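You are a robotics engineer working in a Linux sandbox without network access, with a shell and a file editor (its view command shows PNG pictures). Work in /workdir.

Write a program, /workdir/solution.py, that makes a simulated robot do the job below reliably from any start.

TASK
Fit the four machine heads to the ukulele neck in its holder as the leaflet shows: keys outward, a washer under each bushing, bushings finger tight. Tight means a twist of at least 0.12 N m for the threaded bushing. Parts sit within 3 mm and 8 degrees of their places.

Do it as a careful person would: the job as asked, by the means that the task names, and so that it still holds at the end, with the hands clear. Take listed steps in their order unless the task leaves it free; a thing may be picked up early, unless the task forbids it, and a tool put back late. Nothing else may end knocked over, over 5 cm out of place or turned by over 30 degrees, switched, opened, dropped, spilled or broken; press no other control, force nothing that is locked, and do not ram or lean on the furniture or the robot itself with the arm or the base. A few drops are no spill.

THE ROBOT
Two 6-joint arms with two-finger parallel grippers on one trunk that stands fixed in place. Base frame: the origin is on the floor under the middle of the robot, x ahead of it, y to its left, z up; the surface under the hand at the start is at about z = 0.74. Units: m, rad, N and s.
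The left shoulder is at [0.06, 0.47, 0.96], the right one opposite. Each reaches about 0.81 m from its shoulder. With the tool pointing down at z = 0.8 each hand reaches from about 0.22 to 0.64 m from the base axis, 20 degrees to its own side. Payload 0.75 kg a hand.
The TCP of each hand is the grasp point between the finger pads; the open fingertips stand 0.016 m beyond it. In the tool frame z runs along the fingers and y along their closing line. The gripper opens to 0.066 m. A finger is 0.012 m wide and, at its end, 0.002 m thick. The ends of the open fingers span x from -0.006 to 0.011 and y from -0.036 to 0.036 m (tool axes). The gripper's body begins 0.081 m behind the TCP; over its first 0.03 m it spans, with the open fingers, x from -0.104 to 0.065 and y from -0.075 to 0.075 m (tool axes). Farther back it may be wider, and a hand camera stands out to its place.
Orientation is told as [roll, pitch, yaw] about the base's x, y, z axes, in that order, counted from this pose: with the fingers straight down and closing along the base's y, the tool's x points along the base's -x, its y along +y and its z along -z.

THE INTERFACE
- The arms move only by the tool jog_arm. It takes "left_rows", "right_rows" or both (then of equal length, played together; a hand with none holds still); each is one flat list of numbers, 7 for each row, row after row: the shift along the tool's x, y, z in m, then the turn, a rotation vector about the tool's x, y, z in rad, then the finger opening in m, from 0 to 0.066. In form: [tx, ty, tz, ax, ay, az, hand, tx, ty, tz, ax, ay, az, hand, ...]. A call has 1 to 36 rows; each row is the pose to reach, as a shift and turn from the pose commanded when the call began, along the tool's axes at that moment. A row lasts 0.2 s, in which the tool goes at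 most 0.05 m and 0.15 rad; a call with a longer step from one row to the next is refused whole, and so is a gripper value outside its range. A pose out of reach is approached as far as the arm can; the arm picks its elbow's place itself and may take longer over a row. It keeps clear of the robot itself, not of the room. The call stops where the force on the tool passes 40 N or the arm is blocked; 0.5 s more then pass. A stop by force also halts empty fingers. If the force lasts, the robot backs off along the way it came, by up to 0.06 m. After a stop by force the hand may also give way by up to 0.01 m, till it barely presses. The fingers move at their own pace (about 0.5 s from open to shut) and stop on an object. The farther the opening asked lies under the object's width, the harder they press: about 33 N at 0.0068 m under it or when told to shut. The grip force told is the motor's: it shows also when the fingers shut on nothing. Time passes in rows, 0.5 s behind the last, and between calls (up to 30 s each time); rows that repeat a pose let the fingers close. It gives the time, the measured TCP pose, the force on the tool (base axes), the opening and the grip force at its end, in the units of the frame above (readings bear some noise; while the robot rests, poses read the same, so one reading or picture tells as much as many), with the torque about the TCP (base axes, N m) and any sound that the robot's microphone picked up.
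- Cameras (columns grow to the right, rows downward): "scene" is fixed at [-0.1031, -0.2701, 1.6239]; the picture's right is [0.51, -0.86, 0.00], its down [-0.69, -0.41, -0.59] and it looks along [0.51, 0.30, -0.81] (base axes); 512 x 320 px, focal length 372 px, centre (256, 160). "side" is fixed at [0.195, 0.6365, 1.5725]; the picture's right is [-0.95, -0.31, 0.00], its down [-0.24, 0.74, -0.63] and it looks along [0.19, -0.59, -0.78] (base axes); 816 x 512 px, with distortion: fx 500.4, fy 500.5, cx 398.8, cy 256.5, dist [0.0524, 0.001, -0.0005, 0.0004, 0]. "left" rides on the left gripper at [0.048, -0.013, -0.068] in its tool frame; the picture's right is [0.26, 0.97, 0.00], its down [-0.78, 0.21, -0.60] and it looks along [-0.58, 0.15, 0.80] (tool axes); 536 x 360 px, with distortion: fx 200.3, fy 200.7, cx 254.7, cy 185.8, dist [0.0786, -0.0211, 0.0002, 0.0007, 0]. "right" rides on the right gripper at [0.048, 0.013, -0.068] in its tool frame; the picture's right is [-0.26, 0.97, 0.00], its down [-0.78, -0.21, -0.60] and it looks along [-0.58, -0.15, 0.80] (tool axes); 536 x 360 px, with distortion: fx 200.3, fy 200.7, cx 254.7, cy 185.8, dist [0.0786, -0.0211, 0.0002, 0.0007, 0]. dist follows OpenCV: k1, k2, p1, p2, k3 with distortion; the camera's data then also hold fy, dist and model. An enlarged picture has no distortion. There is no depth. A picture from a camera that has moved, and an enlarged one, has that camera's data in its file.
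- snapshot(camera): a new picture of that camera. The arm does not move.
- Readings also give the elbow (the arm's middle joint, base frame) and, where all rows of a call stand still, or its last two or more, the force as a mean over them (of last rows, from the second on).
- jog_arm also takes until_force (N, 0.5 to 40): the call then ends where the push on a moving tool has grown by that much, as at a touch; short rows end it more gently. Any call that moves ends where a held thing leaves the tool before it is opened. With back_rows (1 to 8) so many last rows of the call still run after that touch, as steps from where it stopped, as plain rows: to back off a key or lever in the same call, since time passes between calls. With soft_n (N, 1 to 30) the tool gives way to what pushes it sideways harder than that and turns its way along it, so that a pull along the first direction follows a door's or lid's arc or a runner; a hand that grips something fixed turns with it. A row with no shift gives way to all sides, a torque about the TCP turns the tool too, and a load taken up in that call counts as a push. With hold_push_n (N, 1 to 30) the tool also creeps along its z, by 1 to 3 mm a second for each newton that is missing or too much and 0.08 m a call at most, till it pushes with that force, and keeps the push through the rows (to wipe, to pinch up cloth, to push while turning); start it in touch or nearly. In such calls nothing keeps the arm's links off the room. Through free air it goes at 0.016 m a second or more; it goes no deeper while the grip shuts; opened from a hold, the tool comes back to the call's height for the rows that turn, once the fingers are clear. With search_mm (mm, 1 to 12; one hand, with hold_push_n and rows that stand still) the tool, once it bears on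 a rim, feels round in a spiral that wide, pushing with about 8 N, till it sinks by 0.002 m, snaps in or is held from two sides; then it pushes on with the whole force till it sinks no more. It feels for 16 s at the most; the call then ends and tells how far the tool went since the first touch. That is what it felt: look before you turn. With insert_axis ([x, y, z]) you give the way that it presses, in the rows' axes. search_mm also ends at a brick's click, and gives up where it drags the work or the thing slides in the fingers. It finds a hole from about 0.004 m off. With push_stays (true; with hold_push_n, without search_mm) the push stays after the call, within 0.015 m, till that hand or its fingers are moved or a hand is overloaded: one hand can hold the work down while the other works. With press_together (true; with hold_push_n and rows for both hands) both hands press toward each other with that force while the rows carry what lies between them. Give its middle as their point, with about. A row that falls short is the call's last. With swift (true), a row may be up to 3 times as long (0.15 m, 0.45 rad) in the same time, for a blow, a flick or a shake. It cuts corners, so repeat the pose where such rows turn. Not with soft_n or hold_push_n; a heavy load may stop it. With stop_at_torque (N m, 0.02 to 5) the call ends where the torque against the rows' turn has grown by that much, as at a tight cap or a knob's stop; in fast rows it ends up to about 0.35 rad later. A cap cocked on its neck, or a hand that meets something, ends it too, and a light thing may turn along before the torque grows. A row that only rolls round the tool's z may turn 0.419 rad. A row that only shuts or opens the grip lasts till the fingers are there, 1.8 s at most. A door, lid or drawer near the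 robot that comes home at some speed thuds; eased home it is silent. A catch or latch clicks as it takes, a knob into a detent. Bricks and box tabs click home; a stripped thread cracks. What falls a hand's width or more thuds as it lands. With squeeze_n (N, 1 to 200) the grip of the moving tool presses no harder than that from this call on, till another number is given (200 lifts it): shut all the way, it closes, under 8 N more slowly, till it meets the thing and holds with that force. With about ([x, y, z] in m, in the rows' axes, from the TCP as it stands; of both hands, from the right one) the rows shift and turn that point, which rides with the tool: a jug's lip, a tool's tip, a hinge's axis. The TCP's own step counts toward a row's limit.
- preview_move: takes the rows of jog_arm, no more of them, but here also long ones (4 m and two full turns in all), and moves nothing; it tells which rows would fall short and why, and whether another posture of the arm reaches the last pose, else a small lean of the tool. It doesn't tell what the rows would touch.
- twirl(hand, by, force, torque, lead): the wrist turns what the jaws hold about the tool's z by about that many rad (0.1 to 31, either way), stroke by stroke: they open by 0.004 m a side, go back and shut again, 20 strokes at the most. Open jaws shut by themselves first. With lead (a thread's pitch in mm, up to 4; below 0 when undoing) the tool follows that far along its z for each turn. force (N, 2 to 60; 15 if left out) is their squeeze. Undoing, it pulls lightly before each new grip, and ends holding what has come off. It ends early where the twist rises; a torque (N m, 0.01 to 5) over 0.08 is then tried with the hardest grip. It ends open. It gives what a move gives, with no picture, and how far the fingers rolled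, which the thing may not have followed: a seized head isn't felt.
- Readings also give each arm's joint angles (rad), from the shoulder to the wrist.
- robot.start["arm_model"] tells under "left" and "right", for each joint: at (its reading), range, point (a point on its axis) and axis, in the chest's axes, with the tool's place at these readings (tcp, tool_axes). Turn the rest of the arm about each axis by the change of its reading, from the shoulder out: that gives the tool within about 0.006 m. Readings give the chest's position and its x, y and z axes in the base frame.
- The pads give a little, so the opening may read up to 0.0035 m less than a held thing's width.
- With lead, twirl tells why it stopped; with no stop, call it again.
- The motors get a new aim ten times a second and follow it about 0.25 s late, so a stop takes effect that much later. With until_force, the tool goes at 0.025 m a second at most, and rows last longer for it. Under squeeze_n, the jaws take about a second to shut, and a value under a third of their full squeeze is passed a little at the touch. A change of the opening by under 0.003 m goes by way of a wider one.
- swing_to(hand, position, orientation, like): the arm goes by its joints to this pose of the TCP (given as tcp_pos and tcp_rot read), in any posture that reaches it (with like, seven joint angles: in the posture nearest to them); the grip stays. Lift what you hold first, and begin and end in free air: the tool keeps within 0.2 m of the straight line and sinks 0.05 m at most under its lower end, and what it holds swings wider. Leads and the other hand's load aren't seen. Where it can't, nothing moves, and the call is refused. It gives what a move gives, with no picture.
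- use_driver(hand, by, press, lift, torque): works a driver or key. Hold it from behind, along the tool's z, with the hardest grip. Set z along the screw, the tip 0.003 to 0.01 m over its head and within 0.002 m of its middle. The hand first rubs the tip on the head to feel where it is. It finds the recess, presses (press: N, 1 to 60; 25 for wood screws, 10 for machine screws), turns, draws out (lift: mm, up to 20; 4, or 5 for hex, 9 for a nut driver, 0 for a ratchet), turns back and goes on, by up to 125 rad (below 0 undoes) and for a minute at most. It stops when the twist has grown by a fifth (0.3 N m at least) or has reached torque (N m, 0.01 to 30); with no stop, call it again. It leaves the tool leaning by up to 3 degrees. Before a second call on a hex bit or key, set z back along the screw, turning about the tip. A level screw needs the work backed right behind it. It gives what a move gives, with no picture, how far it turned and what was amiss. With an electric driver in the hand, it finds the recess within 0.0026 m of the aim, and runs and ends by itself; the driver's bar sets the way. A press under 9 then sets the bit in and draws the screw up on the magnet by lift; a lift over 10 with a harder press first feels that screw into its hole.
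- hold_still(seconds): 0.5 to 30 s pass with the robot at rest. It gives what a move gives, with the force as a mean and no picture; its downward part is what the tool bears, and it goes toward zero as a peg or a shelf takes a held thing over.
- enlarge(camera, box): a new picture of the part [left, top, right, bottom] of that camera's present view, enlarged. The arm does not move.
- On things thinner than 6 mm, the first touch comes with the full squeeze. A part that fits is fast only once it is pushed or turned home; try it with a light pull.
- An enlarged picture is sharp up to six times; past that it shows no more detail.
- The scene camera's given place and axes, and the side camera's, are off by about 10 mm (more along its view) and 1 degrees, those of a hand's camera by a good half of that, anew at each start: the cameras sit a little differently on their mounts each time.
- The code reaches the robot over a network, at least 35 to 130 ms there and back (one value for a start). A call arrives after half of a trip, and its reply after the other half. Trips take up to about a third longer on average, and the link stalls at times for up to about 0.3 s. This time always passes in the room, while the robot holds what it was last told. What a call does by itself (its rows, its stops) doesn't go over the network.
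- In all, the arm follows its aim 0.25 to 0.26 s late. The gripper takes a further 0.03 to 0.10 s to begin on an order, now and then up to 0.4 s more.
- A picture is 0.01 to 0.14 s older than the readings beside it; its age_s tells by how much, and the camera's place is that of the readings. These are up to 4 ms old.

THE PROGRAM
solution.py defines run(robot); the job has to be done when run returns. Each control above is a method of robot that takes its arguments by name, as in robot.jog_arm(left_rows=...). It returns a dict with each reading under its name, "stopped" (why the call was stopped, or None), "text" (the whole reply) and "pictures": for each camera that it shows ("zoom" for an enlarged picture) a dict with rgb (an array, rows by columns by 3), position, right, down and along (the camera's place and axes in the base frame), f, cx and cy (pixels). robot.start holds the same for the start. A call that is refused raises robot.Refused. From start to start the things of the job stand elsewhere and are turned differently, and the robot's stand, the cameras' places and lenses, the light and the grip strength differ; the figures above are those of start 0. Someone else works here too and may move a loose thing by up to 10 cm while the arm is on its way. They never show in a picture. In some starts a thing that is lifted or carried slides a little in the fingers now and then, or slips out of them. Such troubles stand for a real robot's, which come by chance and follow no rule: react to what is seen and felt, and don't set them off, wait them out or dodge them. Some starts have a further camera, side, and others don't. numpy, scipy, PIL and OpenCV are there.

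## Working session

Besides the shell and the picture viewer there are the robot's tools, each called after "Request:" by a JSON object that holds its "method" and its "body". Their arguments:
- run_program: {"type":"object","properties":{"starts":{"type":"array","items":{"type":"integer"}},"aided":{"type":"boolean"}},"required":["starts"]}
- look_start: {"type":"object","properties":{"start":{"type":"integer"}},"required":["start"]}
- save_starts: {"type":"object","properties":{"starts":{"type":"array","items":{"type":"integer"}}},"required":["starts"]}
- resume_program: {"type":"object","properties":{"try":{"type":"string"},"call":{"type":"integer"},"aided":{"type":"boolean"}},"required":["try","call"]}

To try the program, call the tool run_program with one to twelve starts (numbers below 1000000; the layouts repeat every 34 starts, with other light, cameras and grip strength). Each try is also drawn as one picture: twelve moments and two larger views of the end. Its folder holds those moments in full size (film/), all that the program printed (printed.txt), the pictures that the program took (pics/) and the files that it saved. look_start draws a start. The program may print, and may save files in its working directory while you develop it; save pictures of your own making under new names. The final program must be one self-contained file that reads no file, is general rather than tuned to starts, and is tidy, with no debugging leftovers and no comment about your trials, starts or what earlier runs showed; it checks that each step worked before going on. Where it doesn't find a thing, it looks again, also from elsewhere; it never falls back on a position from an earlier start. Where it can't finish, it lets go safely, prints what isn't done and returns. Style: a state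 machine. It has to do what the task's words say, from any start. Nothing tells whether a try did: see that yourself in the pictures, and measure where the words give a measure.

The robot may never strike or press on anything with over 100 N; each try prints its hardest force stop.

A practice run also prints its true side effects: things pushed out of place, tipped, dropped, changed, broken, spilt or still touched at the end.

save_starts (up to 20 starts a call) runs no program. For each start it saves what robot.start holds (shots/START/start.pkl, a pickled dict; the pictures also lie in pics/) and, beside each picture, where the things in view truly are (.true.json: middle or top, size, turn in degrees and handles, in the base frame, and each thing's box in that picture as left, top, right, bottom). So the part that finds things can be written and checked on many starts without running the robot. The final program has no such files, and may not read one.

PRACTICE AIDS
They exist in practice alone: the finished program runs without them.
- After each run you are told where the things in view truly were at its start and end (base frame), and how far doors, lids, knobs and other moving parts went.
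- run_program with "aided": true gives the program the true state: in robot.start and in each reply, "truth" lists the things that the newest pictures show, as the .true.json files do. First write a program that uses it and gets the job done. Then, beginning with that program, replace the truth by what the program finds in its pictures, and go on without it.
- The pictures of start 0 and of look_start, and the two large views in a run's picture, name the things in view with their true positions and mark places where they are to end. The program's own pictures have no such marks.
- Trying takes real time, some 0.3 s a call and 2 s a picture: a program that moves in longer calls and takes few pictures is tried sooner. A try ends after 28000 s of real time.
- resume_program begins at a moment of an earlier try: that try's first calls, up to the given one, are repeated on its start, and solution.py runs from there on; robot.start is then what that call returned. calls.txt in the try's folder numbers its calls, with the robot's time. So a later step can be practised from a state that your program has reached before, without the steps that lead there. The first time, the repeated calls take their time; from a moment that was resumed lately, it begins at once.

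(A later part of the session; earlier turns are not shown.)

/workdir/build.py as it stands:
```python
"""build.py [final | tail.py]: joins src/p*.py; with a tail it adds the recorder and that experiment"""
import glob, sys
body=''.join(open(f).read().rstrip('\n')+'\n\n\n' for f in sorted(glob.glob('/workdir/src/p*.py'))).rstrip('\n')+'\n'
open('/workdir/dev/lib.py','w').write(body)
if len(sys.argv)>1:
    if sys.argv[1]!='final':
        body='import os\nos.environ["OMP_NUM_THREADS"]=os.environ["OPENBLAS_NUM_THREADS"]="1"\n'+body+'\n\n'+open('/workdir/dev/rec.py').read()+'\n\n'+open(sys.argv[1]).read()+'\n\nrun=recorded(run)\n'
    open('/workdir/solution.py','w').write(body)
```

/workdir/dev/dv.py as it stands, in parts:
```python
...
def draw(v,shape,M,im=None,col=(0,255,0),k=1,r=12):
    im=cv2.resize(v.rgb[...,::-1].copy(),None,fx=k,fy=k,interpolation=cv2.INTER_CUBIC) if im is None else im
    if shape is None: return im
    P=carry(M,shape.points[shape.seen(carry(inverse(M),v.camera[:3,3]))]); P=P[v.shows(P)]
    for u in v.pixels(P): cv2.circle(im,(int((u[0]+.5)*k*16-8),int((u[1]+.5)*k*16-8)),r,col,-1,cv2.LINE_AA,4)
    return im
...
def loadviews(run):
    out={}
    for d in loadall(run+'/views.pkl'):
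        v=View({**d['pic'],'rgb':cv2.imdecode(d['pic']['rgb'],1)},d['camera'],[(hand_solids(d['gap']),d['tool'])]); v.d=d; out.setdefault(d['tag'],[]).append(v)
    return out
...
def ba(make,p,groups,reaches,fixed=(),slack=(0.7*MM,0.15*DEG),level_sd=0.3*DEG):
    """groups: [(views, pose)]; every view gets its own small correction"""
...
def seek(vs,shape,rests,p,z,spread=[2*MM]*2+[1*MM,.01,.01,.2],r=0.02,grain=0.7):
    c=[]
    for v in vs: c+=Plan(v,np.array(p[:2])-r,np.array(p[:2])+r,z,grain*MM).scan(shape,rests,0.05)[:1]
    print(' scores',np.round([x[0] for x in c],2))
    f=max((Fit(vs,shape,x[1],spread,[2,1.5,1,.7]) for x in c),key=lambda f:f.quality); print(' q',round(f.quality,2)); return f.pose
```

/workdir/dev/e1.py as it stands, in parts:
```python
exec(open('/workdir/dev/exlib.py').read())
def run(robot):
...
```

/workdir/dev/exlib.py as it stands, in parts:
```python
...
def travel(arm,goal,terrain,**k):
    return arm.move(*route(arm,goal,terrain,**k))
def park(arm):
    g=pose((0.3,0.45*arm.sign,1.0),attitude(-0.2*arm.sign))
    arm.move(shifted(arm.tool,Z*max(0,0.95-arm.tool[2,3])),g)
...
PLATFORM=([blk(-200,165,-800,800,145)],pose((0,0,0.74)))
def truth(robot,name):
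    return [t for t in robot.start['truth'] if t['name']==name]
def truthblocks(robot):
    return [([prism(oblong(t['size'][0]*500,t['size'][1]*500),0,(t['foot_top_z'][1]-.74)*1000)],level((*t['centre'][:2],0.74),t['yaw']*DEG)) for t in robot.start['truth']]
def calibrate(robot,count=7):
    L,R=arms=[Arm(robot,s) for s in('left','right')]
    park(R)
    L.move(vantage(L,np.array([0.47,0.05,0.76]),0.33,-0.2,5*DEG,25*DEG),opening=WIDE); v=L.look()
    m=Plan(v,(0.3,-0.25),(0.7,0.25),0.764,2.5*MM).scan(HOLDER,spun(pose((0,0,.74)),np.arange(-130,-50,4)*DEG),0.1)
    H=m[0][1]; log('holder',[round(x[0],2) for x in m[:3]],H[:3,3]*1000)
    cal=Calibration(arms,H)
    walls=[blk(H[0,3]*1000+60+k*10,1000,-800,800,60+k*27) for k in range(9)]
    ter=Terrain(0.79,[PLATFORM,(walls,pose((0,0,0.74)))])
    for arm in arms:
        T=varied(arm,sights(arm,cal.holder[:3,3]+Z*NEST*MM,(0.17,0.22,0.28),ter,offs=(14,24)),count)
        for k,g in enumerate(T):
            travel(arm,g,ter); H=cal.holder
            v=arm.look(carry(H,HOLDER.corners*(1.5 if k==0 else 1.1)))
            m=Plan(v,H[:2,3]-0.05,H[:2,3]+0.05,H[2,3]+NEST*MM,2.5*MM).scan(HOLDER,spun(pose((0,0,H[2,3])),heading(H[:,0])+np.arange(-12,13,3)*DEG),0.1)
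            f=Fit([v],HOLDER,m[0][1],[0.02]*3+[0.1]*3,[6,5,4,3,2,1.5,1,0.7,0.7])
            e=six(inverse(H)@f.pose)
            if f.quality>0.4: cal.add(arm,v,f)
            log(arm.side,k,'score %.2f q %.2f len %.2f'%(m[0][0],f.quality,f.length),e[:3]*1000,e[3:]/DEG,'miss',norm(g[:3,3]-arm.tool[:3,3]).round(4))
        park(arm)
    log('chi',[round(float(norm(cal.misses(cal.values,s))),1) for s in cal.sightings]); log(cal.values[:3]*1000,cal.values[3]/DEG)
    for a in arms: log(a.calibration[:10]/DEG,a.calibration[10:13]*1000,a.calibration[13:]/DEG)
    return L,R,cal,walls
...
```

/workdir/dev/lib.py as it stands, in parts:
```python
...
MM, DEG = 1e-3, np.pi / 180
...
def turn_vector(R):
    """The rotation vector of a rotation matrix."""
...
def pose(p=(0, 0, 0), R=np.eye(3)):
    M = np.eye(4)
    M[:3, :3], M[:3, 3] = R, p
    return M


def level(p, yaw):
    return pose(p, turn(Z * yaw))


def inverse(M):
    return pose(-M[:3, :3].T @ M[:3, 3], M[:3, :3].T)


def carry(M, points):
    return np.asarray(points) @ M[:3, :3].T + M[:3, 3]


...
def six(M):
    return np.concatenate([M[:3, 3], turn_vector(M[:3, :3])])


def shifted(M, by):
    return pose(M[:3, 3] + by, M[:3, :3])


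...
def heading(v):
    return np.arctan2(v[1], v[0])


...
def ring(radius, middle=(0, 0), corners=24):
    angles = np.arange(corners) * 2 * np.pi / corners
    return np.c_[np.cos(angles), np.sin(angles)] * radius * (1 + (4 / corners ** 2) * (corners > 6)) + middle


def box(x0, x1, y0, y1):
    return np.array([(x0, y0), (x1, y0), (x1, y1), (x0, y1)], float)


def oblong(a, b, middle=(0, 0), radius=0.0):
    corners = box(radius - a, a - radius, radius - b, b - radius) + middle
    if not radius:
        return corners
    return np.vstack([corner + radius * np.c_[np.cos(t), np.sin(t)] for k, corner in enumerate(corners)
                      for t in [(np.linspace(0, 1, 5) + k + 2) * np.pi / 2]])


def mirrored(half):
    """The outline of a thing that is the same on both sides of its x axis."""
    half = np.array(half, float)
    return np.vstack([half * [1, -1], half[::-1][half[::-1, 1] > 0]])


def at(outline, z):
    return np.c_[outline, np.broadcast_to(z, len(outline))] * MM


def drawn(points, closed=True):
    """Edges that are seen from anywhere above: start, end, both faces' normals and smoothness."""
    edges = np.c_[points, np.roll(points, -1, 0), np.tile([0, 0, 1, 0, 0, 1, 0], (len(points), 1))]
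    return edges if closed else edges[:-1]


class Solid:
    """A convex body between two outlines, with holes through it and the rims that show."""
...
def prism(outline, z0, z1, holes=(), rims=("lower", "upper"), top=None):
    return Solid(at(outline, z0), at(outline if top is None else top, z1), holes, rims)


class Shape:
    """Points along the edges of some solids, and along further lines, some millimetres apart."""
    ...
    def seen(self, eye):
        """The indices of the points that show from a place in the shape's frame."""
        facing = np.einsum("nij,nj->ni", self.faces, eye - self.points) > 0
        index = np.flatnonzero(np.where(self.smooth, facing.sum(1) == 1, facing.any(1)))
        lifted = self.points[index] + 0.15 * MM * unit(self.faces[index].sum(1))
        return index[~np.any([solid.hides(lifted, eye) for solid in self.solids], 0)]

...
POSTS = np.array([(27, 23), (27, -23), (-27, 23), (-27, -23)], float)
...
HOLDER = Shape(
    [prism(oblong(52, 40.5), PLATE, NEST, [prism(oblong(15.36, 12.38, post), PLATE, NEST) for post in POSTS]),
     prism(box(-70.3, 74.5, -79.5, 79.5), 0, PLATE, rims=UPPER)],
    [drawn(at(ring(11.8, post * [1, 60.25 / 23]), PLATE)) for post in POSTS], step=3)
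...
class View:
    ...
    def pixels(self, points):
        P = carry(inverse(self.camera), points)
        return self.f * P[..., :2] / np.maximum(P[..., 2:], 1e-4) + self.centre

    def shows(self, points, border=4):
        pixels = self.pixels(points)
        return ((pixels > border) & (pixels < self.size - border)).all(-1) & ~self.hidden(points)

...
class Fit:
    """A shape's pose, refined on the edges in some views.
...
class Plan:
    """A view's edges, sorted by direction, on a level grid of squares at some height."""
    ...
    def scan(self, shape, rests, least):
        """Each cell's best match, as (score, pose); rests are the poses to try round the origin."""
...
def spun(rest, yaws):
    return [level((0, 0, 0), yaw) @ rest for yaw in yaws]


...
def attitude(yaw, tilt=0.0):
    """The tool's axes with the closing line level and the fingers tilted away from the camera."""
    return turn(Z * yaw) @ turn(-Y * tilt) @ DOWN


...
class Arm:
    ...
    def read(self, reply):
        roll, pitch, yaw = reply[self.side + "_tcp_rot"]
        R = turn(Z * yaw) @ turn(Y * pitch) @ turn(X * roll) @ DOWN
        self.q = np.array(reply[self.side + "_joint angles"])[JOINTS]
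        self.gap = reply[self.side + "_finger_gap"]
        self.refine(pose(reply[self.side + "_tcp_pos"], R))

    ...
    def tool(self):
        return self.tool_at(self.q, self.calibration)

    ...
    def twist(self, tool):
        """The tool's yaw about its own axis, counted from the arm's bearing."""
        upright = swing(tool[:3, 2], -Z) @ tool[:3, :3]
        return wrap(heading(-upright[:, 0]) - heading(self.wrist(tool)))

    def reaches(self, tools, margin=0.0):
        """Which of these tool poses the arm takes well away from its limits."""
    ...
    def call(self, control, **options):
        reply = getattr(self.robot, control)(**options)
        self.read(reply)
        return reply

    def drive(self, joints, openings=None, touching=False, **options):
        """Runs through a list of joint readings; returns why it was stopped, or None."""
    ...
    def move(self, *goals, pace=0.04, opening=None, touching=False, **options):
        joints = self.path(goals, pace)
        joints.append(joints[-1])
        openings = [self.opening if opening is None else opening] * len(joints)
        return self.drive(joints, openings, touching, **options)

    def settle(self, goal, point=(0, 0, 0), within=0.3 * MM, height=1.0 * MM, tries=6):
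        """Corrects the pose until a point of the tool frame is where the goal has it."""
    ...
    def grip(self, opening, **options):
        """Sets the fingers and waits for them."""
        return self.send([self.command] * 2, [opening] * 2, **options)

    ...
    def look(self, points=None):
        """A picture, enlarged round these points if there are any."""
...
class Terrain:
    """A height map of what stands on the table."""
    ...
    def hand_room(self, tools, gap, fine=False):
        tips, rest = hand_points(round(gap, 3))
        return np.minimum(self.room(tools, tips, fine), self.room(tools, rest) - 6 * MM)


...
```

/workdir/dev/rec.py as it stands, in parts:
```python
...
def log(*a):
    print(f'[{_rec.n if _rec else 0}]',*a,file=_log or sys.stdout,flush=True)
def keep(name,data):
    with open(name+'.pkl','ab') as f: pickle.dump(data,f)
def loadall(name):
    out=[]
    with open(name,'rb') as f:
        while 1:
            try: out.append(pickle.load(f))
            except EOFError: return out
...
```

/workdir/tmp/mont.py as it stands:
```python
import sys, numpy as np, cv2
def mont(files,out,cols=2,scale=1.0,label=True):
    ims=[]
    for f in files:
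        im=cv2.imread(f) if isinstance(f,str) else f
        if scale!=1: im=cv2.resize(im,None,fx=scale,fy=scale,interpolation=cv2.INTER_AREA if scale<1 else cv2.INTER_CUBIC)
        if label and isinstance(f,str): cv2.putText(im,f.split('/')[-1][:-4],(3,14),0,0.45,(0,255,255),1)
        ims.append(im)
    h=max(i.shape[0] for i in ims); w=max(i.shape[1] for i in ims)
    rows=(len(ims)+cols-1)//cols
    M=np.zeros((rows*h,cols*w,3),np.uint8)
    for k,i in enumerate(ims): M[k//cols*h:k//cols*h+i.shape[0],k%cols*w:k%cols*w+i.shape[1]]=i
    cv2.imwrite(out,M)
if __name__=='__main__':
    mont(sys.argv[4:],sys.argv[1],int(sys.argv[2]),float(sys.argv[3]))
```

View /workdir/tmp/m.png

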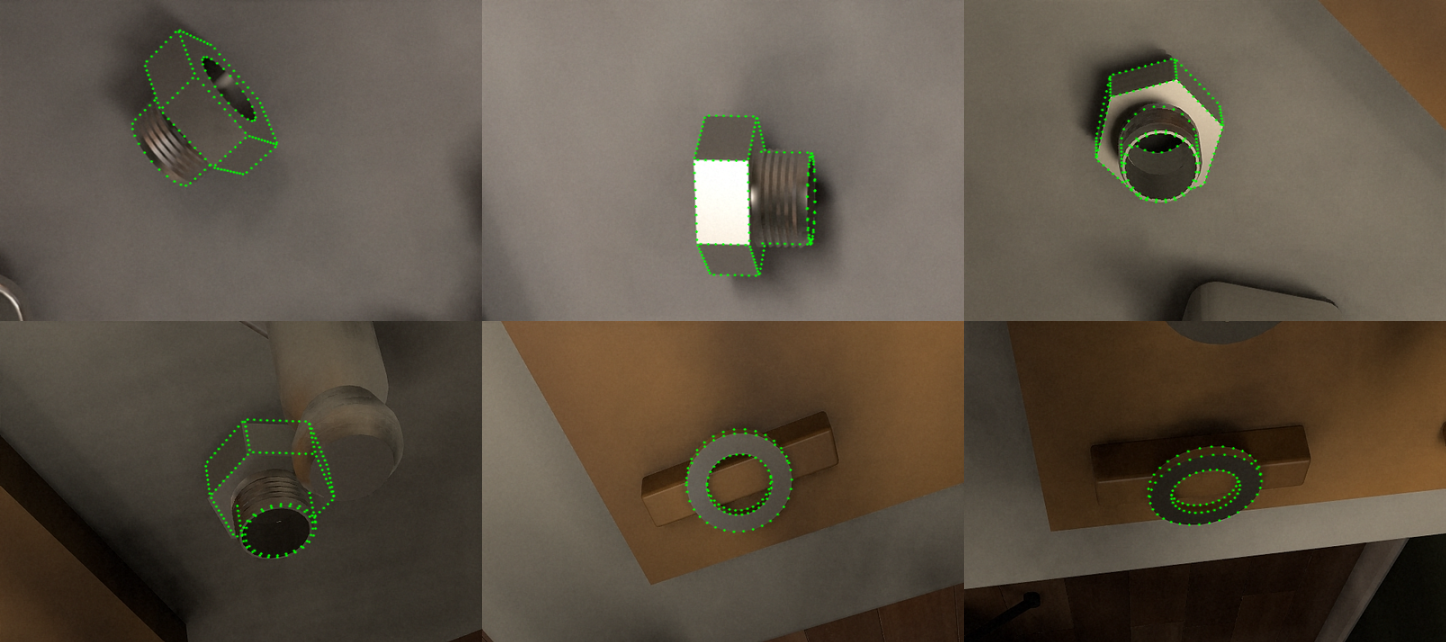

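View /workdir/tmp/m2.png

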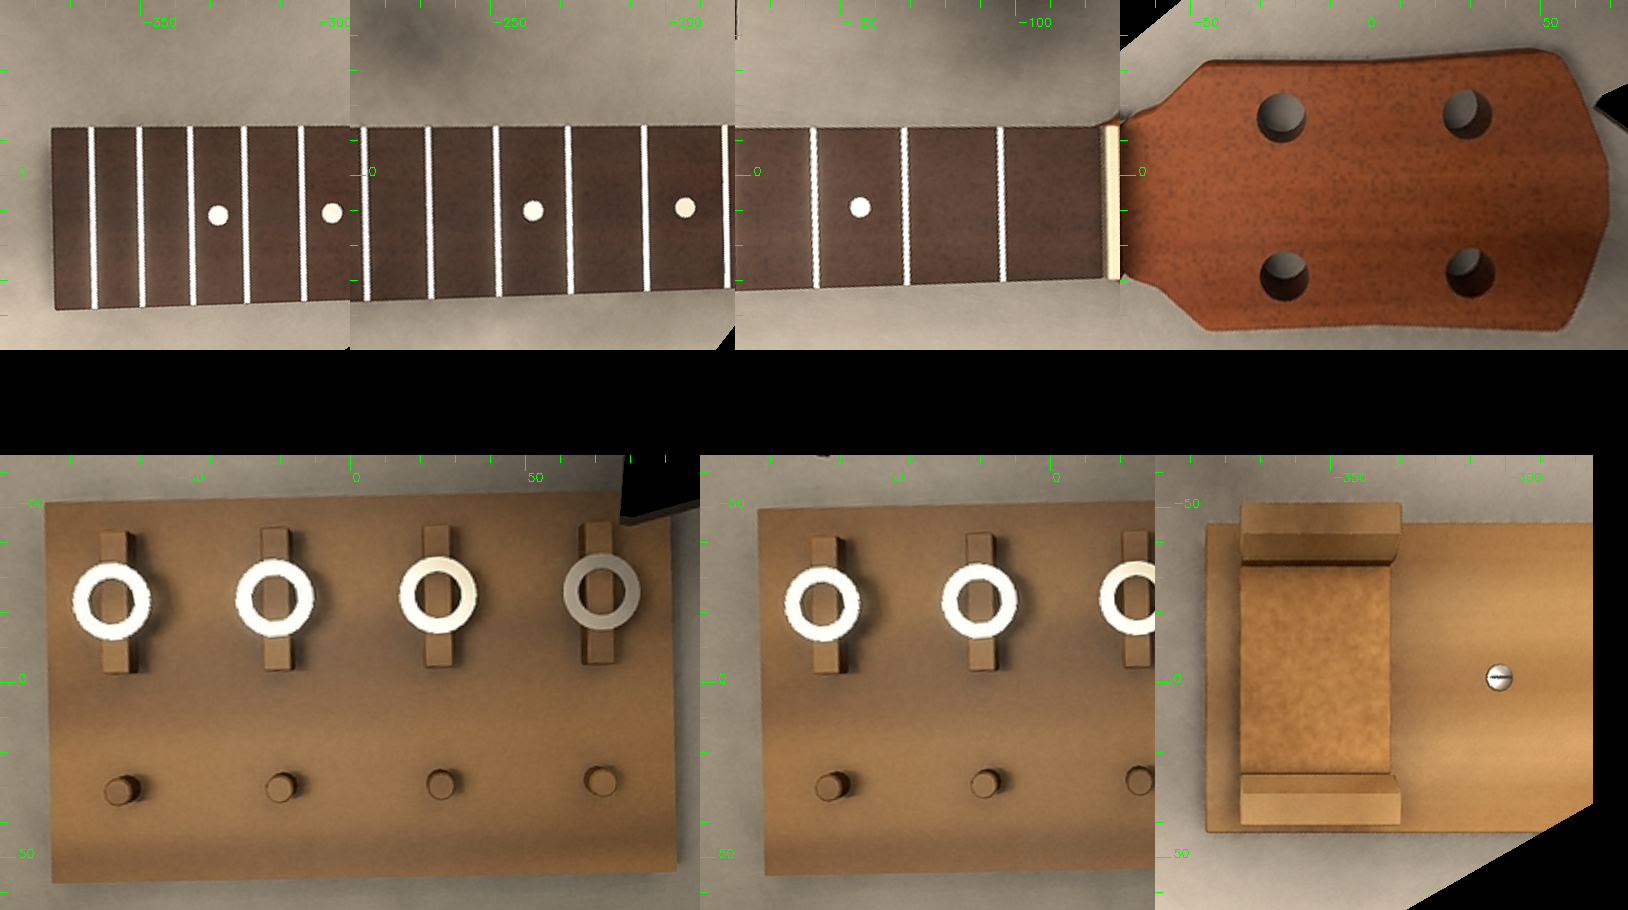

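```bash
cd /workdir; cat > tmp/t5.py <<'E'
exec(open('/workdir/dev/dv.py').read())
V=loadviews('runs/009_start3'); W=loadviews('runs/009_start15'); U=('upper',); ims=[]
def neck(th,rh,x0,y0,x1,y1,x2,y2,y3,x4,y4,x5,y5,x6,y6,xn,wn,xe,we,zf,zn,L,fw,zfr,nw):
    out=mirrored([(x6,y6),(x5,y5),(x4,y4),(0,y3),(x2,y2),(x1,y1),(x0,y0)])
    wid=lambda x:wn+(we-wn)*(x-xn)/(xe-xn); fr=xn-L*(1-2**(-np.arange(1,15)/12))
    return ([prism(out,0,th,[prism(ring(rh,p),0,th) for p in POSTS],rims=U),prism(mirrored([(xe,we),(xn,wn)]),zf-4,zf,rims=U),prism(box(xn,xn+nw,-wn,wn),zf-4,zn,rims=U)],
      [drawn(at([(x+s*fw,-wid(x)+1),(x+s*fw,wid(x)-1)],zfr),False) for x in fr for s in(-1,1)],3)
p=dict(th=16,rh=7,x0=66.5,y0=6,x1=53,y1=39.5,x2=46,y2=41,y3=38,x4=-48,y4=39,x5=-61,y5=26.5,x6=-71,y6=22.5,xn=-77.7,wn=22,xe=-378,we=26,zf=25,zn=28,L=520,fw=0.9,zfr=25.5,nw=5)
sh=Shape(*neck(**p)); G=[]
for D,N in ((V,level((0.267,0.272,0.739),-83*DEG)@pose((0.156,0,0))),(W,level((0.347,0.258,0.74),-87*DEG)@pose((0.156,0,0)))):
    vs=sum((D[t] for t in('hstock','neckA','neckB','heel')),[])
    M=seek(D['hstock'][:3],sh,spun(pose((0,0,.739)),heading(N[:,0])+np.arange(-3,3.1,1)*DEG),N[:2,3],0.755,grain=1.5); M=Fit(vs,sh,M,[2*MM]*3+[.01]*3,[4,3,2,2,1.5]).pose; G.append((vs,M))
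p,sh,Ms,_=ba(neck,p,G,[3,2,2,1.5,1.5,1,1,.8,.8,.6,.6],fixed=['y0','x2','x6'])
ims+=[draw(G[1][0][i],sh,Ms[1][i]) for i in (1,5,23)]
def board(a,b,t,ry,rw,rl,rz,py,pr,pz):
    X4=(-67.5,-22.5,22.5,67.5)
    return [prism(oblong(a,b),0,t,rims=U)]+[prism(oblong(rw,rl,(x,ry)),t,rz,rims=U) for x in X4]+[prism(ring(pr,(x,py),16),t,pz,rims=U) for x in X4],[],3
p=dict(a=90,b=55,t=10,ry=-25,rw=3.6,rl=19,rz=18,py=28,pr=4,pz=18); sh=Shape(*board(**p)); G=[]
for D,c in((V,(0.29,-0.15)),(W,(0.34,-0.15))):
    G.append((D['board'],seek(D['board'],sh,spun(pose((0,0,.739)),np.arange(-93,-87,1)*DEG),c,0.749,grain=1.5)))
p,sh,Ms,_=ba(board,p,G,[3,2,2,1.5,1.5,1,1,.8,.8,.6,.6]); ims+=[draw(G[1][0][1],sh,Ms[1][1])]
def tail(w,xe,zt,x0,x1,yi,yo,zp,zc,yc,zk):
    so=[prism(box(xe,-70.3,-w,w),0,zt,rims=U),prism(box(x0,x1,-yi,yi),zt,zp,rims=U)]
    for s in(-1,1):
        b=lambda i:box(x0,x1,*sorted((s*i,s*yo))); so+=[prism(b(yi),zt,zc,rims=U),prism(b(yi),zc,zk,top=b(yc),rims=U)]
    return HOLDER.solids+so,[],3
p=dict(w=44,xe=-385,zt=18,x0=-376,x1=-336,yi=27.5,yo=39.5,zp=34,zc=42,yc=32,zk=50)
G=[(D['cradle']+D['tail'],loadall(f'runs/009_start{s}/cal.pkl')[0][0]) for D,s in((V,3),(W,15))]
p,sh,Ms,_=ba(tail,p,G,[5,4,3,3,2,2,1.5,1.5,1,1,.8]); ims+=[draw(G[0][0][i],sh,Ms[0][i]) for i in(0,2)]
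def head(a,b,r,hb,rc,hc,rp,hp,rk,hk,rt,rs,zs,zk0,zk1,k0,w0,k1,w1,k2,w2,k3,w3):
    Rx=lambda P:P[:,[2,0,1]]
    return [prism(oblong(a,b,radius=r),0,hb),prism(ring(rc),hb,hc,rims=U),prism(ring(rp),hc,hp,rims=()),prism(ring(rk),hk-1.5,hk,rims=()),prism(ring(rk),hk,50,top=ring(rt),rims=U),
      Solid(Rx(at(ring(rs,(0,zs),16),a)),Rx(at(ring(rs,(0,zs),16),k0)),rims=()),prism(mirrored([(k0,w0),(k1,w1),(k2,w2),(k3,w3)]),zk0,zk1)],[],1.5
p=dict(zip('a,b,r,hb,rc,hc,rp,hp,rk,hk,rt,rs,zs,zk0,zk1,k0,w0,k1,w1,k2,w2,k3,w3'.split(','),[12,15,4,16,5.9,23.6,5,40,5,48,3.9,2,9.5,8,12.3,26.8,3.6,36,11.4,43.4,10.3,45.9,6.1])); sh=Shape(*head(**p)); G=[]
for D,c in((V,(0.419,-0.217,43)),(W,(0.462,-0.164,-64))):
    y=(c[2]+90)*DEG; G.append((D['head'],seek(D['head'],sh,spun(pose((0,0,.739)),y+np.arange(-9,10,3)*DEG),np.array(c[:2])-0.017*np.array([np.cos(y),np.sin(y)]),0.755)))
p,sh,Ms,_=ba(head,p,G,[1.5,1.2,1,1,.8,.8,.6,.6,.5,.5],fixed=['hp','hk']); ims+=[draw(G[g][0][i],sh,Ms[g][i]) for g,i in((0,0),(0,2),(0,5),(1,1),(1,4),(1,7))]
mont(ims,'tmp/m.png',3,1)
E
python3 tmp/t5.py
```

```text
 scores [0.25 0.54 0.53]
 q 0.3
 scores [0.71 0.73 0.26]
 q 0.36
good 0.72 {'th': 13.56, 'rh': 7.06, 'x0': 68.12, 'y0': 6.0, 'x1': 55.24, 'y1': 38.99, 'x2': 46.0, 'y2': 40.28, 'y3': 37.75, 'x4': -49.68, 'y4': 38.65, 'x5': -63.83, 'y5': 25.77, 'x6': -71.0, 'y6': 23.07, 'xn': -77.88, 'wn': 21.96, 'xe': -377.31, 'we': 26.38, 'zf': 24.42, 'zn': 27.15, 'L': 519.24, 'fw': 0.88, 'zfr': 25.19, 'nw': 3.8}
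 at [290.6  113.85 737.73] z axis [ 0.18 -0.31 57.3 ] rms [2.43 0.84 0.78 0.15 0.31 0.25]
 at [360.91  99.77 739.24] z axis [ 0.19  0.08 57.3 ] rms [0.74 0.76 0.68 0.14 0.25 0.1 ]
 scores [0.44 0.55 0.54 0.58 0.53 0.59]
 q 0.4
 scores [0.59 0.72 0.59 0.55 0.69 0.59]
 q 0.43
good 0.69 {'a': 90.03, 'b': 55.03, 't': 10.15, 'ry': -25.08, 'rw': 3.69, 'rl': 19.91, 'rz': 17.74, 'py': 28.03, 'pr': 3.96, 'pz': 17.81}
 at [ 288.98 -155.52  737.93] z axis [ 0.34 -0.22 57.3 ] rms [0.72 0.22 0.16 0.19 0.18 0.09]
 at [ 341.39 -153.09  738.54] z axis [ 0.04  0.14 57.3 ] rms [0.85 0.57 0.31 0.09 0.05 0.09]
good 0.78 {'w': 44.83, 'xe': -384.85, 'zt': 17.7, 'x0': -374.82, 'x1': -335.24, 'yi': 27.49, 'yo': 39.62, 'zp': 33.54, 'zc': 37.95, 'yc': 31.97, 'zk': 43.95}
 at [458.26  62.32 737.77] z axis [-0.05 -0.19 57.3 ] rms [0.52 0.58 0.72 0.11 0.1  0.07]
 at [510.29  63.65 739.03] z axis [ 0.1  0.1 57.3] rms [0.55 0.53 0.73 0.15 0.12 0.06]
 scores [0.73 0.67 0.67 0.77 0.65 0.71 0.64 0.71 0.62]
 q 0.44
 scores [0.79 0.61 0.76 0.68 0.73 0.69 0.68 0.81 0.74]
 q 0.47
good 0.59 {'a': 11.66, 'b': 14.67, 'r': 4.51, 'hb': 15.99, 'rc': 5.44, 'hc': 23.54, 'rp': 4.91, 'hp': 40.0, 'rk': 4.92, 'hk': 48.0, 'rt': 3.75, 'rs': 2.1, 'zs': 10.22, 'zk0': 8.88, 'zk1': 12.88, 'k0': 26.58, 'w0': 3.73, 'k1': 36.06, 'w1': 11.55, 'k2': 43.34, 'w2': 9.73, 'k3': 45.19, 'w3': 6.53}
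 at [ 428.23 -237.2   738.02] z axis [ 0.42  0.33 57.3 ] rms [0.56 0.54 0.93 0.12 0.16 0.17]
 at [ 448.07 -177.22  739.76] z axis [-0.24  0.29 57.3 ] rms [0.67 0.36 0.59 0.12 0.24 0.16]
```

View /workdir/tmp/m.png

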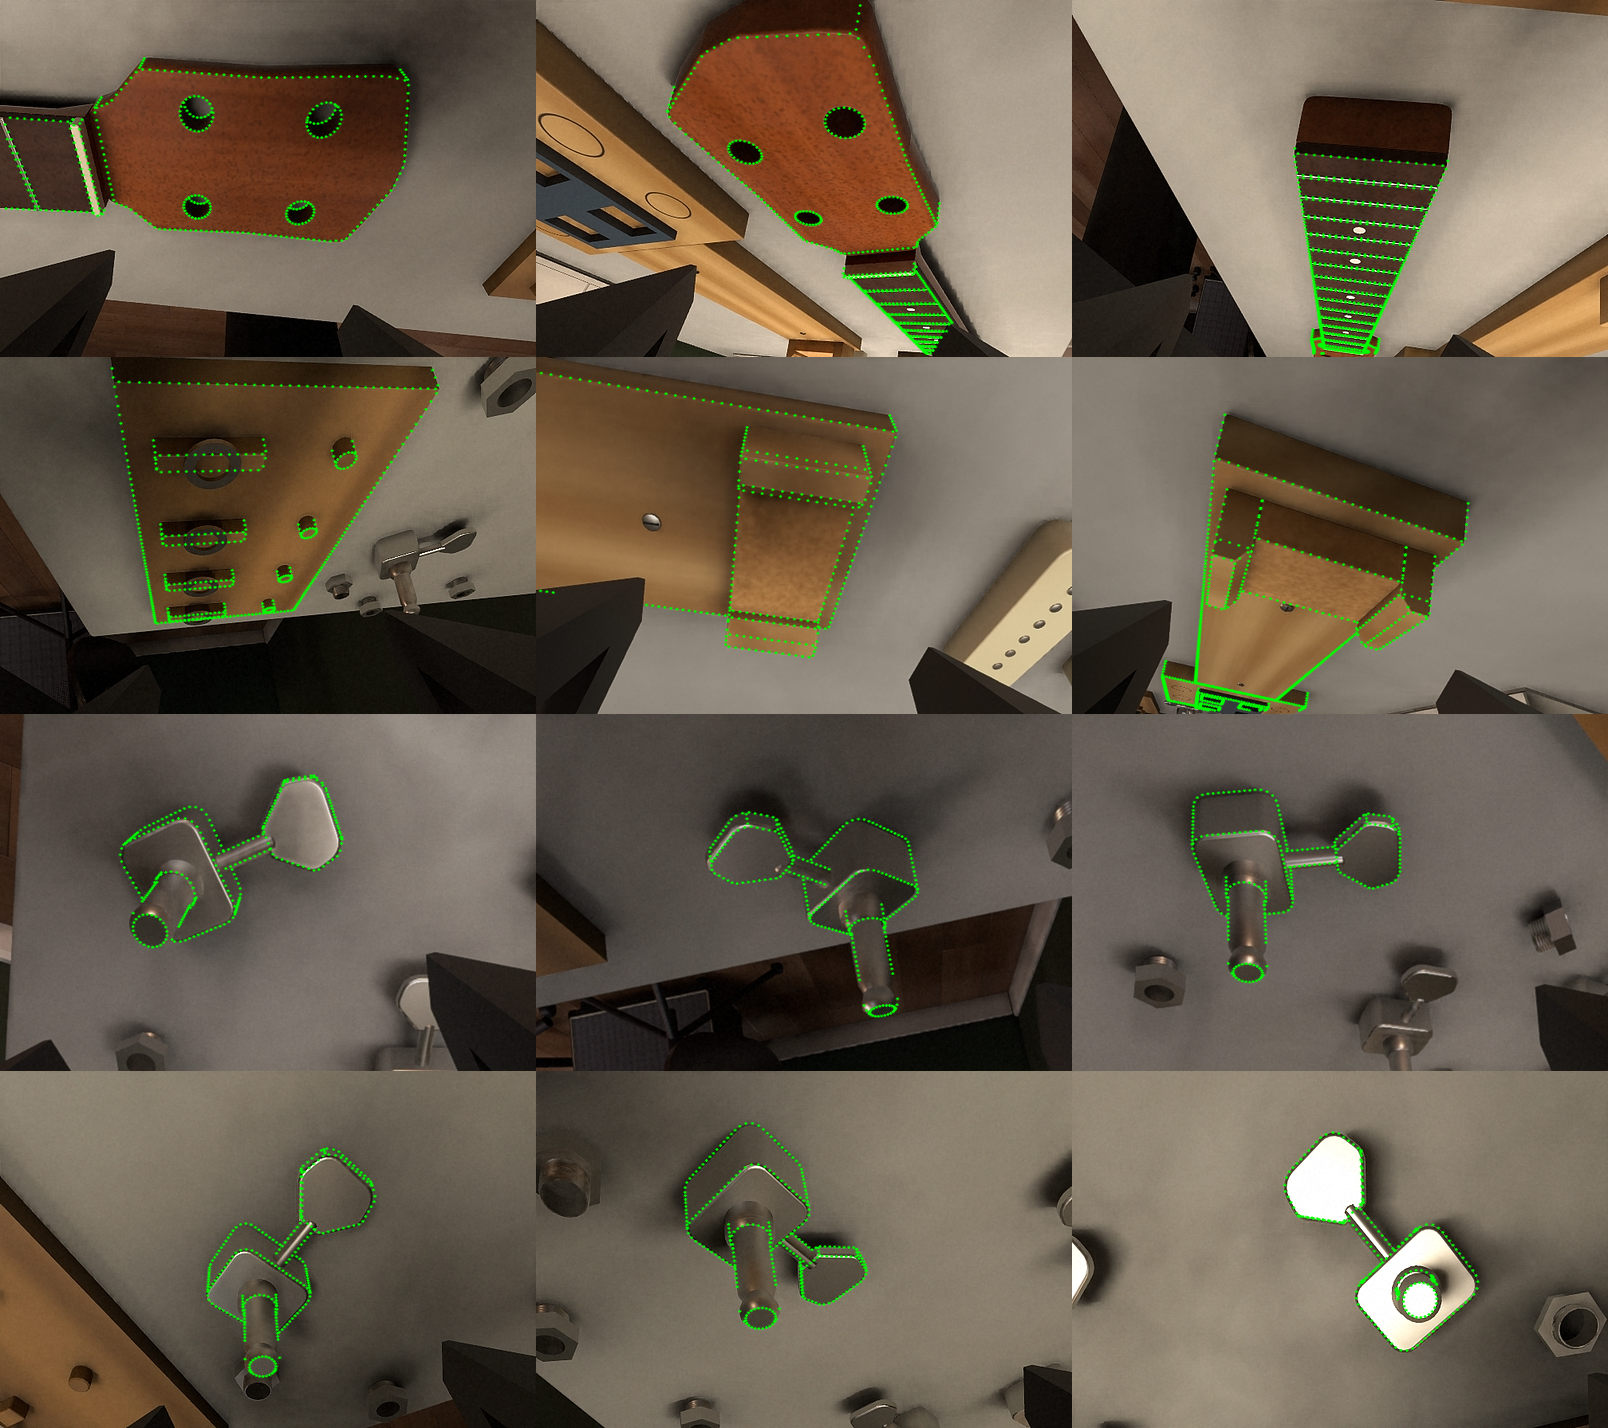

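```bash
cd /workdir; cat > src/p2b_things.py <<'E'
# Each thing's origin lies on its underside; the holder's and the neck's amid the four posts.
POSTS = np.array([(27, 23), (27, -23), (-27, 23), (-27, -23)], float)
RIDGES = np.array([(x, -25) for x in (-67.5, -22.5, 22.5, 67.5)])
PLATE, NEST, BODY, POST, HEADSTOCK, WASHER_TOP, BARREL, HEX = 18.0, 24.0, 16.0, 50.0, 14.0, 1.6, 7.0, 13.5
UPPER = ("upper",)


def holder_shape():
    pockets = [prism(oblong(15.36, 12.38, post), PLATE, NEST) for post in POSTS]
    return Shape([prism(oblong(52, 40.5), PLATE, NEST, pockets), prism(box(-70.3, 74.5, -79.5, 79.5), 0, PLATE, rims=UPPER)],
                 [drawn(at(ring(11.8, post * [1, 60.25 / 23]), PLATE)) for post in POSTS]
                 + [drawn(at([(-72, y), (-130, y)], PLATE), False) for y in (-45, 45)], step=2.5)


def tail_shape():
    cheeks = [prism(box(-375, -335, *edges), PLATE, 44, rims=UPPER) for edges in ((-39.5, -32), (32, 39.5))]
    return Shape([prism(box(-385, -70.3, -45, 45), 0, PLATE, rims=UPPER),
                  prism(box(-375, -335, -32, 32), PLATE, PLATE + BODY, rims=UPPER), *cheeks], step=3)


def head_shape():
    """The key points along x."""
    stem = [at(ring(2.1, (0, 10.3), 12), x)[:, [2, 0, 1]] for x in (11.7, 26.6)]
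    key = mirrored([(26.6, 3.7), (36.1, 11.5), (43.3, 9.8), (45.3, 6.4)])
    return Shape([prism(oblong(11.7, 14.7, radius=4.4), 0, BODY), prism(ring(5.7), BODY, 23.5, rims=UPPER),
                  prism(ring(4.95), 23.5, 40, rims=()), prism(ring(4.95), 46.5, 48, rims=()),
                  prism(ring(4.95), 48, POST, top=ring(3.8), rims=UPPER), Solid(*stem, rims=()),
                  prism(key, 8.7, 12.8)], step=1.2)


def neck_shape():
    outline = mirrored([(-71, 23), (-63.8, 25.8), (-49.7, 38.7), (0, 37.8), (46, 40.3), (55.2, 39), (68.1, 6)])
    frets = -78 - 520 * (1 - 2 ** (-np.arange(1, 15) / 12))
    return Shape([prism(outline, 0, HEADSTOCK, [prism(ring(7.05, post), 0, HEADSTOCK) for post in POSTS], UPPER),
                  prism(mirrored([(-377.5, 26.4), (-78, 22)]), 0, 24.9, rims=UPPER),
                  prism(box(-78, -74, -22, 22), 21, 27.6, rims=UPPER)],
                 [drawn(at([(x + side, -21), (x + side, 21)], 25.6), False) for x in frets for side in (-0.9, 0.9)],
                 step=2.5)


def board_shape():
    return Shape([prism(oblong(90, 55), 0, 10, rims=UPPER)]
                 + [prism(oblong(3.75, 20, ridge), 10, 18, rims=UPPER) for ridge in RIDGES]
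                 + [prism(ring(4, (x, 28), 16), 10, 18, rims=UPPER) for x, _ in RIDGES], step=3)


def bushing_shape():
    """The hexagon's corners lie on x, so its flats face y."""
    return Shape([prism(ring(9.82, corners=6), BARREL, HEX, [prism(ring(5.2), BARREL, HEX, rims=UPPER)]),
                  prism(ring(5.75), 0, BARREL, [prism(ring(5.2), 0, BARREL, rims=())])], step=0.8)


HOLDER, TAIL, HEAD, NECK, BOARD, BUSHING = (holder_shape(), tail_shape(), head_shape(), neck_shape(), board_shape(),
                                            bushing_shape())
WASHER = Shape([prism(ring(10.5, corners=40), 0, WASHER_TOP, [prism(ring(6.47, corners=40), 0, WASHER_TOP)])])


def hand_solids(gap):
    """The gripper's body, and each finger's tip and root, in the tool frame."""
    solids = [prism(box(-104, 65, -75, 75), -111, -81)]
    for side in (-1, 1):
        def section(x0, x1, y0, y1, z):
            return at(box(x0, x1, *sorted(side * (gap / MM / 2 + np.array([y0, y1])))), z)
        knuckle = section(-12.2, 14.7, 2.9, 15.6, -15)
        solids += [Solid(knuckle, section(-1.4, 8.5, 0, 1.7, 16)), Solid(section(-35, 28, 3, 42, -81), knuckle)]
    return solids
E
python3 - <<'E'
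p='/workdir/dev/exlib.py'; s=open(p).read()
old=s[s.index("            v=arm.look(carry(H,HOLDER.corners*(1.5"):s.index("            e=six(inverse(H)@f.pose)")]
new='''            v=arm.look(carry(H,HOLDER.solids[1].corners*(1.7 if k<2 else 1.05)))
            m=Plan(v,H[:2,3]-0.05,H[:2,3]+0.05,H[2,3]+NEST*MM,2.5*MM).scan(HOLDER,[M for dz in ((-.012,0,.012) if k<2 else (0,)) for M in spun(pose((0,0,H[2,3]+dz)),heading(H[:,0])+np.arange(-12,13,3)*DEG)],0.1)
            f=Fit([v],HOLDER,m[0][1],[0.02]*3+[0.1]*3,[8,6,6,5,5,4,4,3,3,2,1.5,1,0.7,0.7])
'''
s=s.replace(old,new).replace("f.quality>0.4","f.quality>0.5")
s+='''
def state(arm,cal,H):
    keep('state',dict(n=_rec.n,H=H,cal=[a.calibration for a in cal.arms],command=[a.command for a in cal.arms],opening=[a.opening for a in cal.arms],mount=[a.mount for a in cal.arms]))
def fmt(M): return '%s mm %s deg'%(np.round(M[:3,3]*1000,2),np.round(turn_vector(M[:3,:3])/DEG,2))
def snap(name,v,*pairs):
    im=v.rgb[...,::-1].copy()
    for (shape,M),col in zip(pairs,((0,255,0),(0,0,255),(255,200,0),(255,0,255))):
        P=carry(M,shape.points[shape.seen(carry(inverse(M),v.camera[:3,3]))]); P=P[v.shows(P)]
        for u in v.pixels(P): cv2.circle(im,(int(u[0]*16),int(u[1]*16)),10,col,-1,cv2.LINE_AA,4)
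    cv2.imwrite('v%03d_%s.jpg'%(_rec.n,name),im)
def grasp(point,yaw,tilt,pad):
    R=attitude(yaw,tilt); return pose(np.array(point)*MM-R@np.array(pad)*MM,R)
def ok(arm,T,gap,ter,up=0.04,fine=True):
    U=T.copy(); U[:,2,3]+=up
    return arm.reaches(T)&arm.reaches(U)&(ter.hand_room(T,gap,fine)>0.5*MM)
def headpose(t): 
    y=(t['yaw']+90)*DEG; return level((t['centre'][0]-0.017*np.cos(y),t['centre'][1]-0.017*np.sin(y),0.74),y)
'''
open(p,'w').write(s)
E
cat > dev/e2.py <<'E'
exec(open('/workdir/dev/exlib.py').read())
def run(robot):
    L,R,cal,walls=calibrate(robot,6); H=cal.holder; z0=H[2,3]; state(L,cal,H)
    fixed=[PLATFORM,(walls[3:],pose((0.03,0,0.74))),(HOLDER.solids+TAIL.solids,H)]
    TB=list(zip(robot.start['truth'],truthblocks(robot))); placed=[]; free=[0,1,2,3]
    targets=[H@level((*p*MM,PLATE*MM),np.sign(p[1])*np.pi/2) for p in POSTS]
    spec=[(a,t) for a in range(0,360,10) for t in (0,10,20,30,38)]; Gs=np.array([grasp((0,0,35),a*DEG,t*DEG,(3.5,0,8)) for a,t in spec])
    for t in truth(robot,'machine head'):
        ter=Terrain(z0,fixed+placed+[b for u,b in TB if u is not t]); P=headpose(t); P[2,3]=z0; best=None
        for arm in (L,R):
            a=ok(arm,P@Gs,0.03,ter)
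            for k in free:
                for i in np.flatnonzero(a&ok(arm,targets[k]@Gs,0.02,ter)):
                    c=spec[i][1]+abs(arm.twist(targets[k]@Gs[i]))*5
                    if best is None or c<best[0]: best=(c,arm,k,i)
        if best is None: log('no plan',t); continue
        _,arm,k,i=best; G=Gs[i]; log('plan',arm.side,k,spec[i]); full=Terrain(z0,fixed+placed+[b for u,b in TB])
        arm.grip(0.045); travel(arm,shifted(P@G,Z*0.045),full)
        v=arm.look(carry(P,HEAD.corners*1.4))
        m=Plan(v,P[:2,3]-0.02,P[:2,3]+0.02,z0+0.016,1*MM).scan(HEAD,spun(pose((0,0,z0)),heading(P[:,0])+np.arange(-9,10,3)*DEG),0.1)
        f=Fit([v],HEAD,m[0][1],[2*MM,2*MM,0.7*MM,.004,.004,.1],[1.5,1.2,1,.7,.5,.5]); P=f.pose; log('head',round(m[0][0],2),round(f.quality,2),fmt(P)); snap('head',v,(HEAD,P))
        arm.move(shifted(P@G,Z*0.02),opening=0.025); arm.move(P@G,pace=0.01); log('arrive',fmt(inverse(P@G)@arm.tool))
        n=_rec.n; log('settle',arm.settle(P@G,(0.0035,0,0.008),0.4*MM),_rec.n-n,fmt(inverse(P@G)@arm.tool))
        arm.grip(0.0); log('gap',arm.gap,fmt(inverse(P@G)@arm.tool)); held=inverse(arm.tool)@P
        arm.move(shifted(arm.tool,Z*0.02),pace=0.01); v=arm.look(carry(arm.tool@held,HEAD.corners*1.2))
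        sp=[1.5*MM,.5*MM,1*MM,1*DEG,3*DEG,3*DEG]
        f=Fit([v],HEAD,arm.tool@held,sp,[2,1.5,1,.7,.5,.5],arm.tool[:3,:3]); log('inhand',round(f.quality,2),fmt(inverse(arm.tool@held)@f.pose),f.doubt*1000); snap('inhand',v,(HEAD,f.pose)); held=inverse(arm.tool)@f.pose
        TB=[(u,b) for u,b in TB if u is not t]
        travel(arm,shifted(targets[k],Z*0.016)@inverse(held),ter,load=carry(held,HEAD.points[::6])); Hl=H
        for up in (0.016,0.008,0.0072):
            T=Hl@inverse(H)@targets[k]
            if up<0.016: n=_rec.n; log('settle',arm.settle(shifted(T,Z*up)@inverse(held),held[:3,3],0.2*MM,0.7*MM),_rec.n-n,fmt(inverse(T)@arm.tool@held))
            v=arm.look(np.vstack([carry(Hl,HOLDER.solids[0].corners),carry(arm.tool@held,HEAD.corners)]))
            f=Fit([v],HEAD,arm.tool@held,np.array(sp)/2,[1,.7,.5,.5],arm.tool[:3,:3]); log('inhand',round(f.quality,2),fmt(inverse(arm.tool@held)@f.pose)); held=inverse(arm.tool)@f.pose
            v.blockers+=placed+[(HEAD.solids,f.pose)]
            g=Fit([v],HOLDER,Hl,[1.5*MM]*3+[0.4*DEG]*3,[3,2,1.5,1,.7,.5,.5]); log('holder',round(g.quality,2),round(g.length,2),fmt(inverse(Hl)@g.pose)); Hl=g.pose
            v.blockers=v.blockers[:1]; snap('over',v,(HEAD,f.pose),(HOLDER,Hl))
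        T=Hl@inverse(H)@targets[k]; log('final',fmt(inverse(T)@arm.tool@held))
        for up in (0.004,0.001,-0.002):
            arm.move(shifted(T,Z*up)@inverse(held),pace=0.0015,touching=True); log('down',up,fmt(inverse(T)@arm.tool@held),_rec.last[arm.side+'_force'])
        v=arm.look(carry(T,HEAD.corners*1.2)); snap('down',v,(HEAD,arm.tool@held))
        if (inverse(T)@arm.tool@held)[2,3]>0.003:
            r=arm.call('jog_arm',**{arm.side+'_rows':[0,0,0,0,0,0,0]*2},hold_push_n=8,search_mm=3,insert_axis=[float(x) for x in -arm.tool[2,:3]]); arm.command=arm.q.copy(); log(r['text'][:400]); log('search',fmt(inverse(T)@arm.tool@held))
        arm.drive([arm.q]*2); arm.grip(0.022); arm.move(shifted(arm.tool,Z*0.045),pace=0.01)
        v=arm.look(carry(T,HEAD.corners*1.3)); f=Fit([v],HEAD,T,[1*MM]*2+[3*MM]+[2*DEG]*3,[3,2,1.5,1,.7,.5]); log('placed',round(f.quality,2),fmt(inverse(T)@f.pose)); snap('placed',v,(HEAD,f.pose))
        placed.append((HEAD.solids,T)); free.remove(k); park(arm)
E
python3 build.py dev/e2.py
```

```text
(no output)
```

Request:
{"method": "run_program", "body": {"starts": [0], "aided": true}}

```text
start 0: the program crashed; ended at 0 s after 0 calls; force stops 0; side effects: none; picture: runs/010_start0/film.png
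truly, at the start (base frame, m): machine head middle [0.552, -0.104, 0.765], turned -102.0 degrees; machine head middle [0.383, 0.256, 0.765], turned 158.0 degrees; machine head middle [0.485, -0.185, 0.765], turned -84.0 degrees; machine head middle [0.467, -0.115, 0.765], turned -118.0 degrees; bass ukulele neck middle [0.294, 0.169, 0.754], turned -89.0 degrees; washer middle [0.265, -0.133, 0.759], turned -90.0 degrees; washer middle [0.265, -0.178, 0.759], turned -90.0 degrees; washer middle [0.265, -0.223, 0.759], turned -90.0 degrees; washer middle [0.265, -0.268, 0.759], turned -90.0 degrees; threaded bushing middle [0.534, -0.233, 0.747], turned 40.0 degrees; threaded bushing middle [0.553, -0.181, 0.747], turned 40.0 degrees; threaded bushing middle [0.208, -0.115, 0.747], turned -159.0 degrees; threaded bushing middle [0.382, -0.086, 0.747], turned -115.0 degrees; washer board middle [0.29, -0.2, 0.749], turned -90.0 degrees
truly, at the end (base frame, m): machine head middle [0.552, -0.104, 0.765], turned -102.0 degrees; machine head middle [0.383, 0.256, 0.765], turned 158.0 degrees; machine head middle [0.485, -0.185, 0.765], turned -84.0 degrees; machine head middle [0.467, -0.115, 0.765], turned -118.0 degrees; bass ukulele neck middle [0.294, 0.169, 0.754], turned -89.0 degrees; washer middle [0.265, -0.133, 0.759], turned -90.0 degrees; washer middle [0.265, -0.178, 0.759], turned -90.0 degrees; washer middle [0.265, -0.223, 0.759], turned -90.0 degrees; washer middle [0.265, -0.268, 0.759], turned -90.0 degrees; threaded bushing middle [0.534, -0.233, 0.747], turned 40.0 degrees; threaded bushing middle [0.553, -0.181, 0.747], turned 40.0 degrees; threaded bushing middle [0.208, -0.115, 0.747], turned -159.0 degrees; threaded bushing middle [0.382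, -0.086, 0.747], turned -115.0 degrees; washer board middle [0.29, -0.2, 0.749], turned -90.0 degrees
Traceback (most recent call last):
  File "solution.py", line 261, in <module>
    bushing_shape())
    ~~~~~~~~~~~~~^^
  File "solution.py", line 256, in bushing_shape
    return Shape([prism(ring(9.82, corners=6), BARREL, HEX, [prism(ring(5.2), BARREL, HEX, rims=UPPER)]),
  File "solution.py", line 179, in __init__
    edges = np.vstack([solid.edges() for solid in solids] + list(lines))
                       ~~~~~~~~~~~^^
  File "solution.py", line 153, in edges
    return np.vstack(edges + [hole.edges(True) for hole in self.holes])
                              ~~~~~~~~~~^^^^^^
  File "solution.py", line 153, in edges
    return np.vstack(edges + [hole.edges(True) for hole in self.holes])
           ~~~~~~~~~^^^^^^^^^^^^^^^^^^^^^^^^^^^^^^^^^^^^^^^^^^^^^^^^^^^
ValueError: need at least one array to concatenate
```

```bash
cd /workdir; python3 - <<'E'
p='/workdir/src/p2b_things.py'; s=open(p).read()
s=s.replace("[prism(ring(5.2), 0, BARREL, rims=())]","[prism(ring(5.2), 0, BARREL, rims=(\"lower\",))]"); open(p,'w').write(s)
s=open('build.py').read()+"    import runpy; runpy.run_path('/workdir/solution.py')\n"; open('build.py','w').write(s)
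E
python3 build.py dev/e2.py
```

```text
(no output)
```

Request:
{"method": "run_program", "body": {"starts": [0], "aided": true}}

```text
start 0: the program ran to its end; ended at 216 s after 142 calls; force stops 0; side effects: none; picture: runs/011_start0/film.png
truly, at the start (base frame, m): machine head middle [0.552, -0.104, 0.765], turned -102.0 degrees; machine head middle [0.383, 0.256, 0.765], turned 158.0 degrees; machine head middle [0.485, -0.185, 0.765], turned -84.0 degrees; machine head middle [0.467, -0.115, 0.765], turned -118.0 degrees; bass ukulele neck middle [0.294, 0.169, 0.754], turned -89.0 degrees; washer middle [0.265, -0.133, 0.759], turned -90.0 degrees; washer middle [0.265, -0.178, 0.759], turned -90.0 degrees; washer middle [0.265, -0.223, 0.759], turned -90.0 degrees; washer middle [0.265, -0.268, 0.759], turned -90.0 degrees; threaded bushing middle [0.534, -0.233, 0.747], turned 40.0 degrees; threaded bushing middle [0.553, -0.181, 0.747], turned 40.0 degrees; threaded bushing middle [0.208, -0.115, 0.747], turned -159.0 degrees; threaded bushing middle [0.382, -0.086, 0.747], turned -115.0 degrees; washer board middle [0.29, -0.2, 0.749], turned -90.0 degrees
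truly, at the end (base frame, m): machine head middle [0.552, -0.104, 0.765], turned -102.0 degrees; machine head middle [0.415, 0.047, 0.783], turned 90.0 degrees; machine head middle [0.413, -0.008, 0.782], turned 93.0 degrees; machine head middle [0.495, -0.007, 0.783], turned -90.0 degrees; bass ukulele neck middle [0.294, 0.169, 0.754], turned -89.0 degrees; washer middle [0.265, -0.133, 0.759], turned -90.0 degrees; washer middle [0.265, -0.178, 0.759], turned -90.0 degrees; washer middle [0.265, -0.223, 0.759], turned -90.0 degrees; washer middle [0.265, -0.268, 0.759], turned -90.0 degrees; threaded bushing middle [0.534, -0.233, 0.747], turned 40.0 degrees; threaded bushing middle [0.553, -0.181, 0.747], turned 40.0 degrees; threaded bushing middle [0.208, -0.115, 0.747], turned -159.0 degrees; threaded bushing middle [0.382, -0.086, 0.747], turned -115.0 degrees; control knob middle [0.28, 0.5, 0.758], turned -90.0 degrees; control knob middle [0.35, 0.5, 0.758], turned -90.0 degrees; switch tip middle [0.28, 0.57, 0.759], turned -90.0 degrees
```

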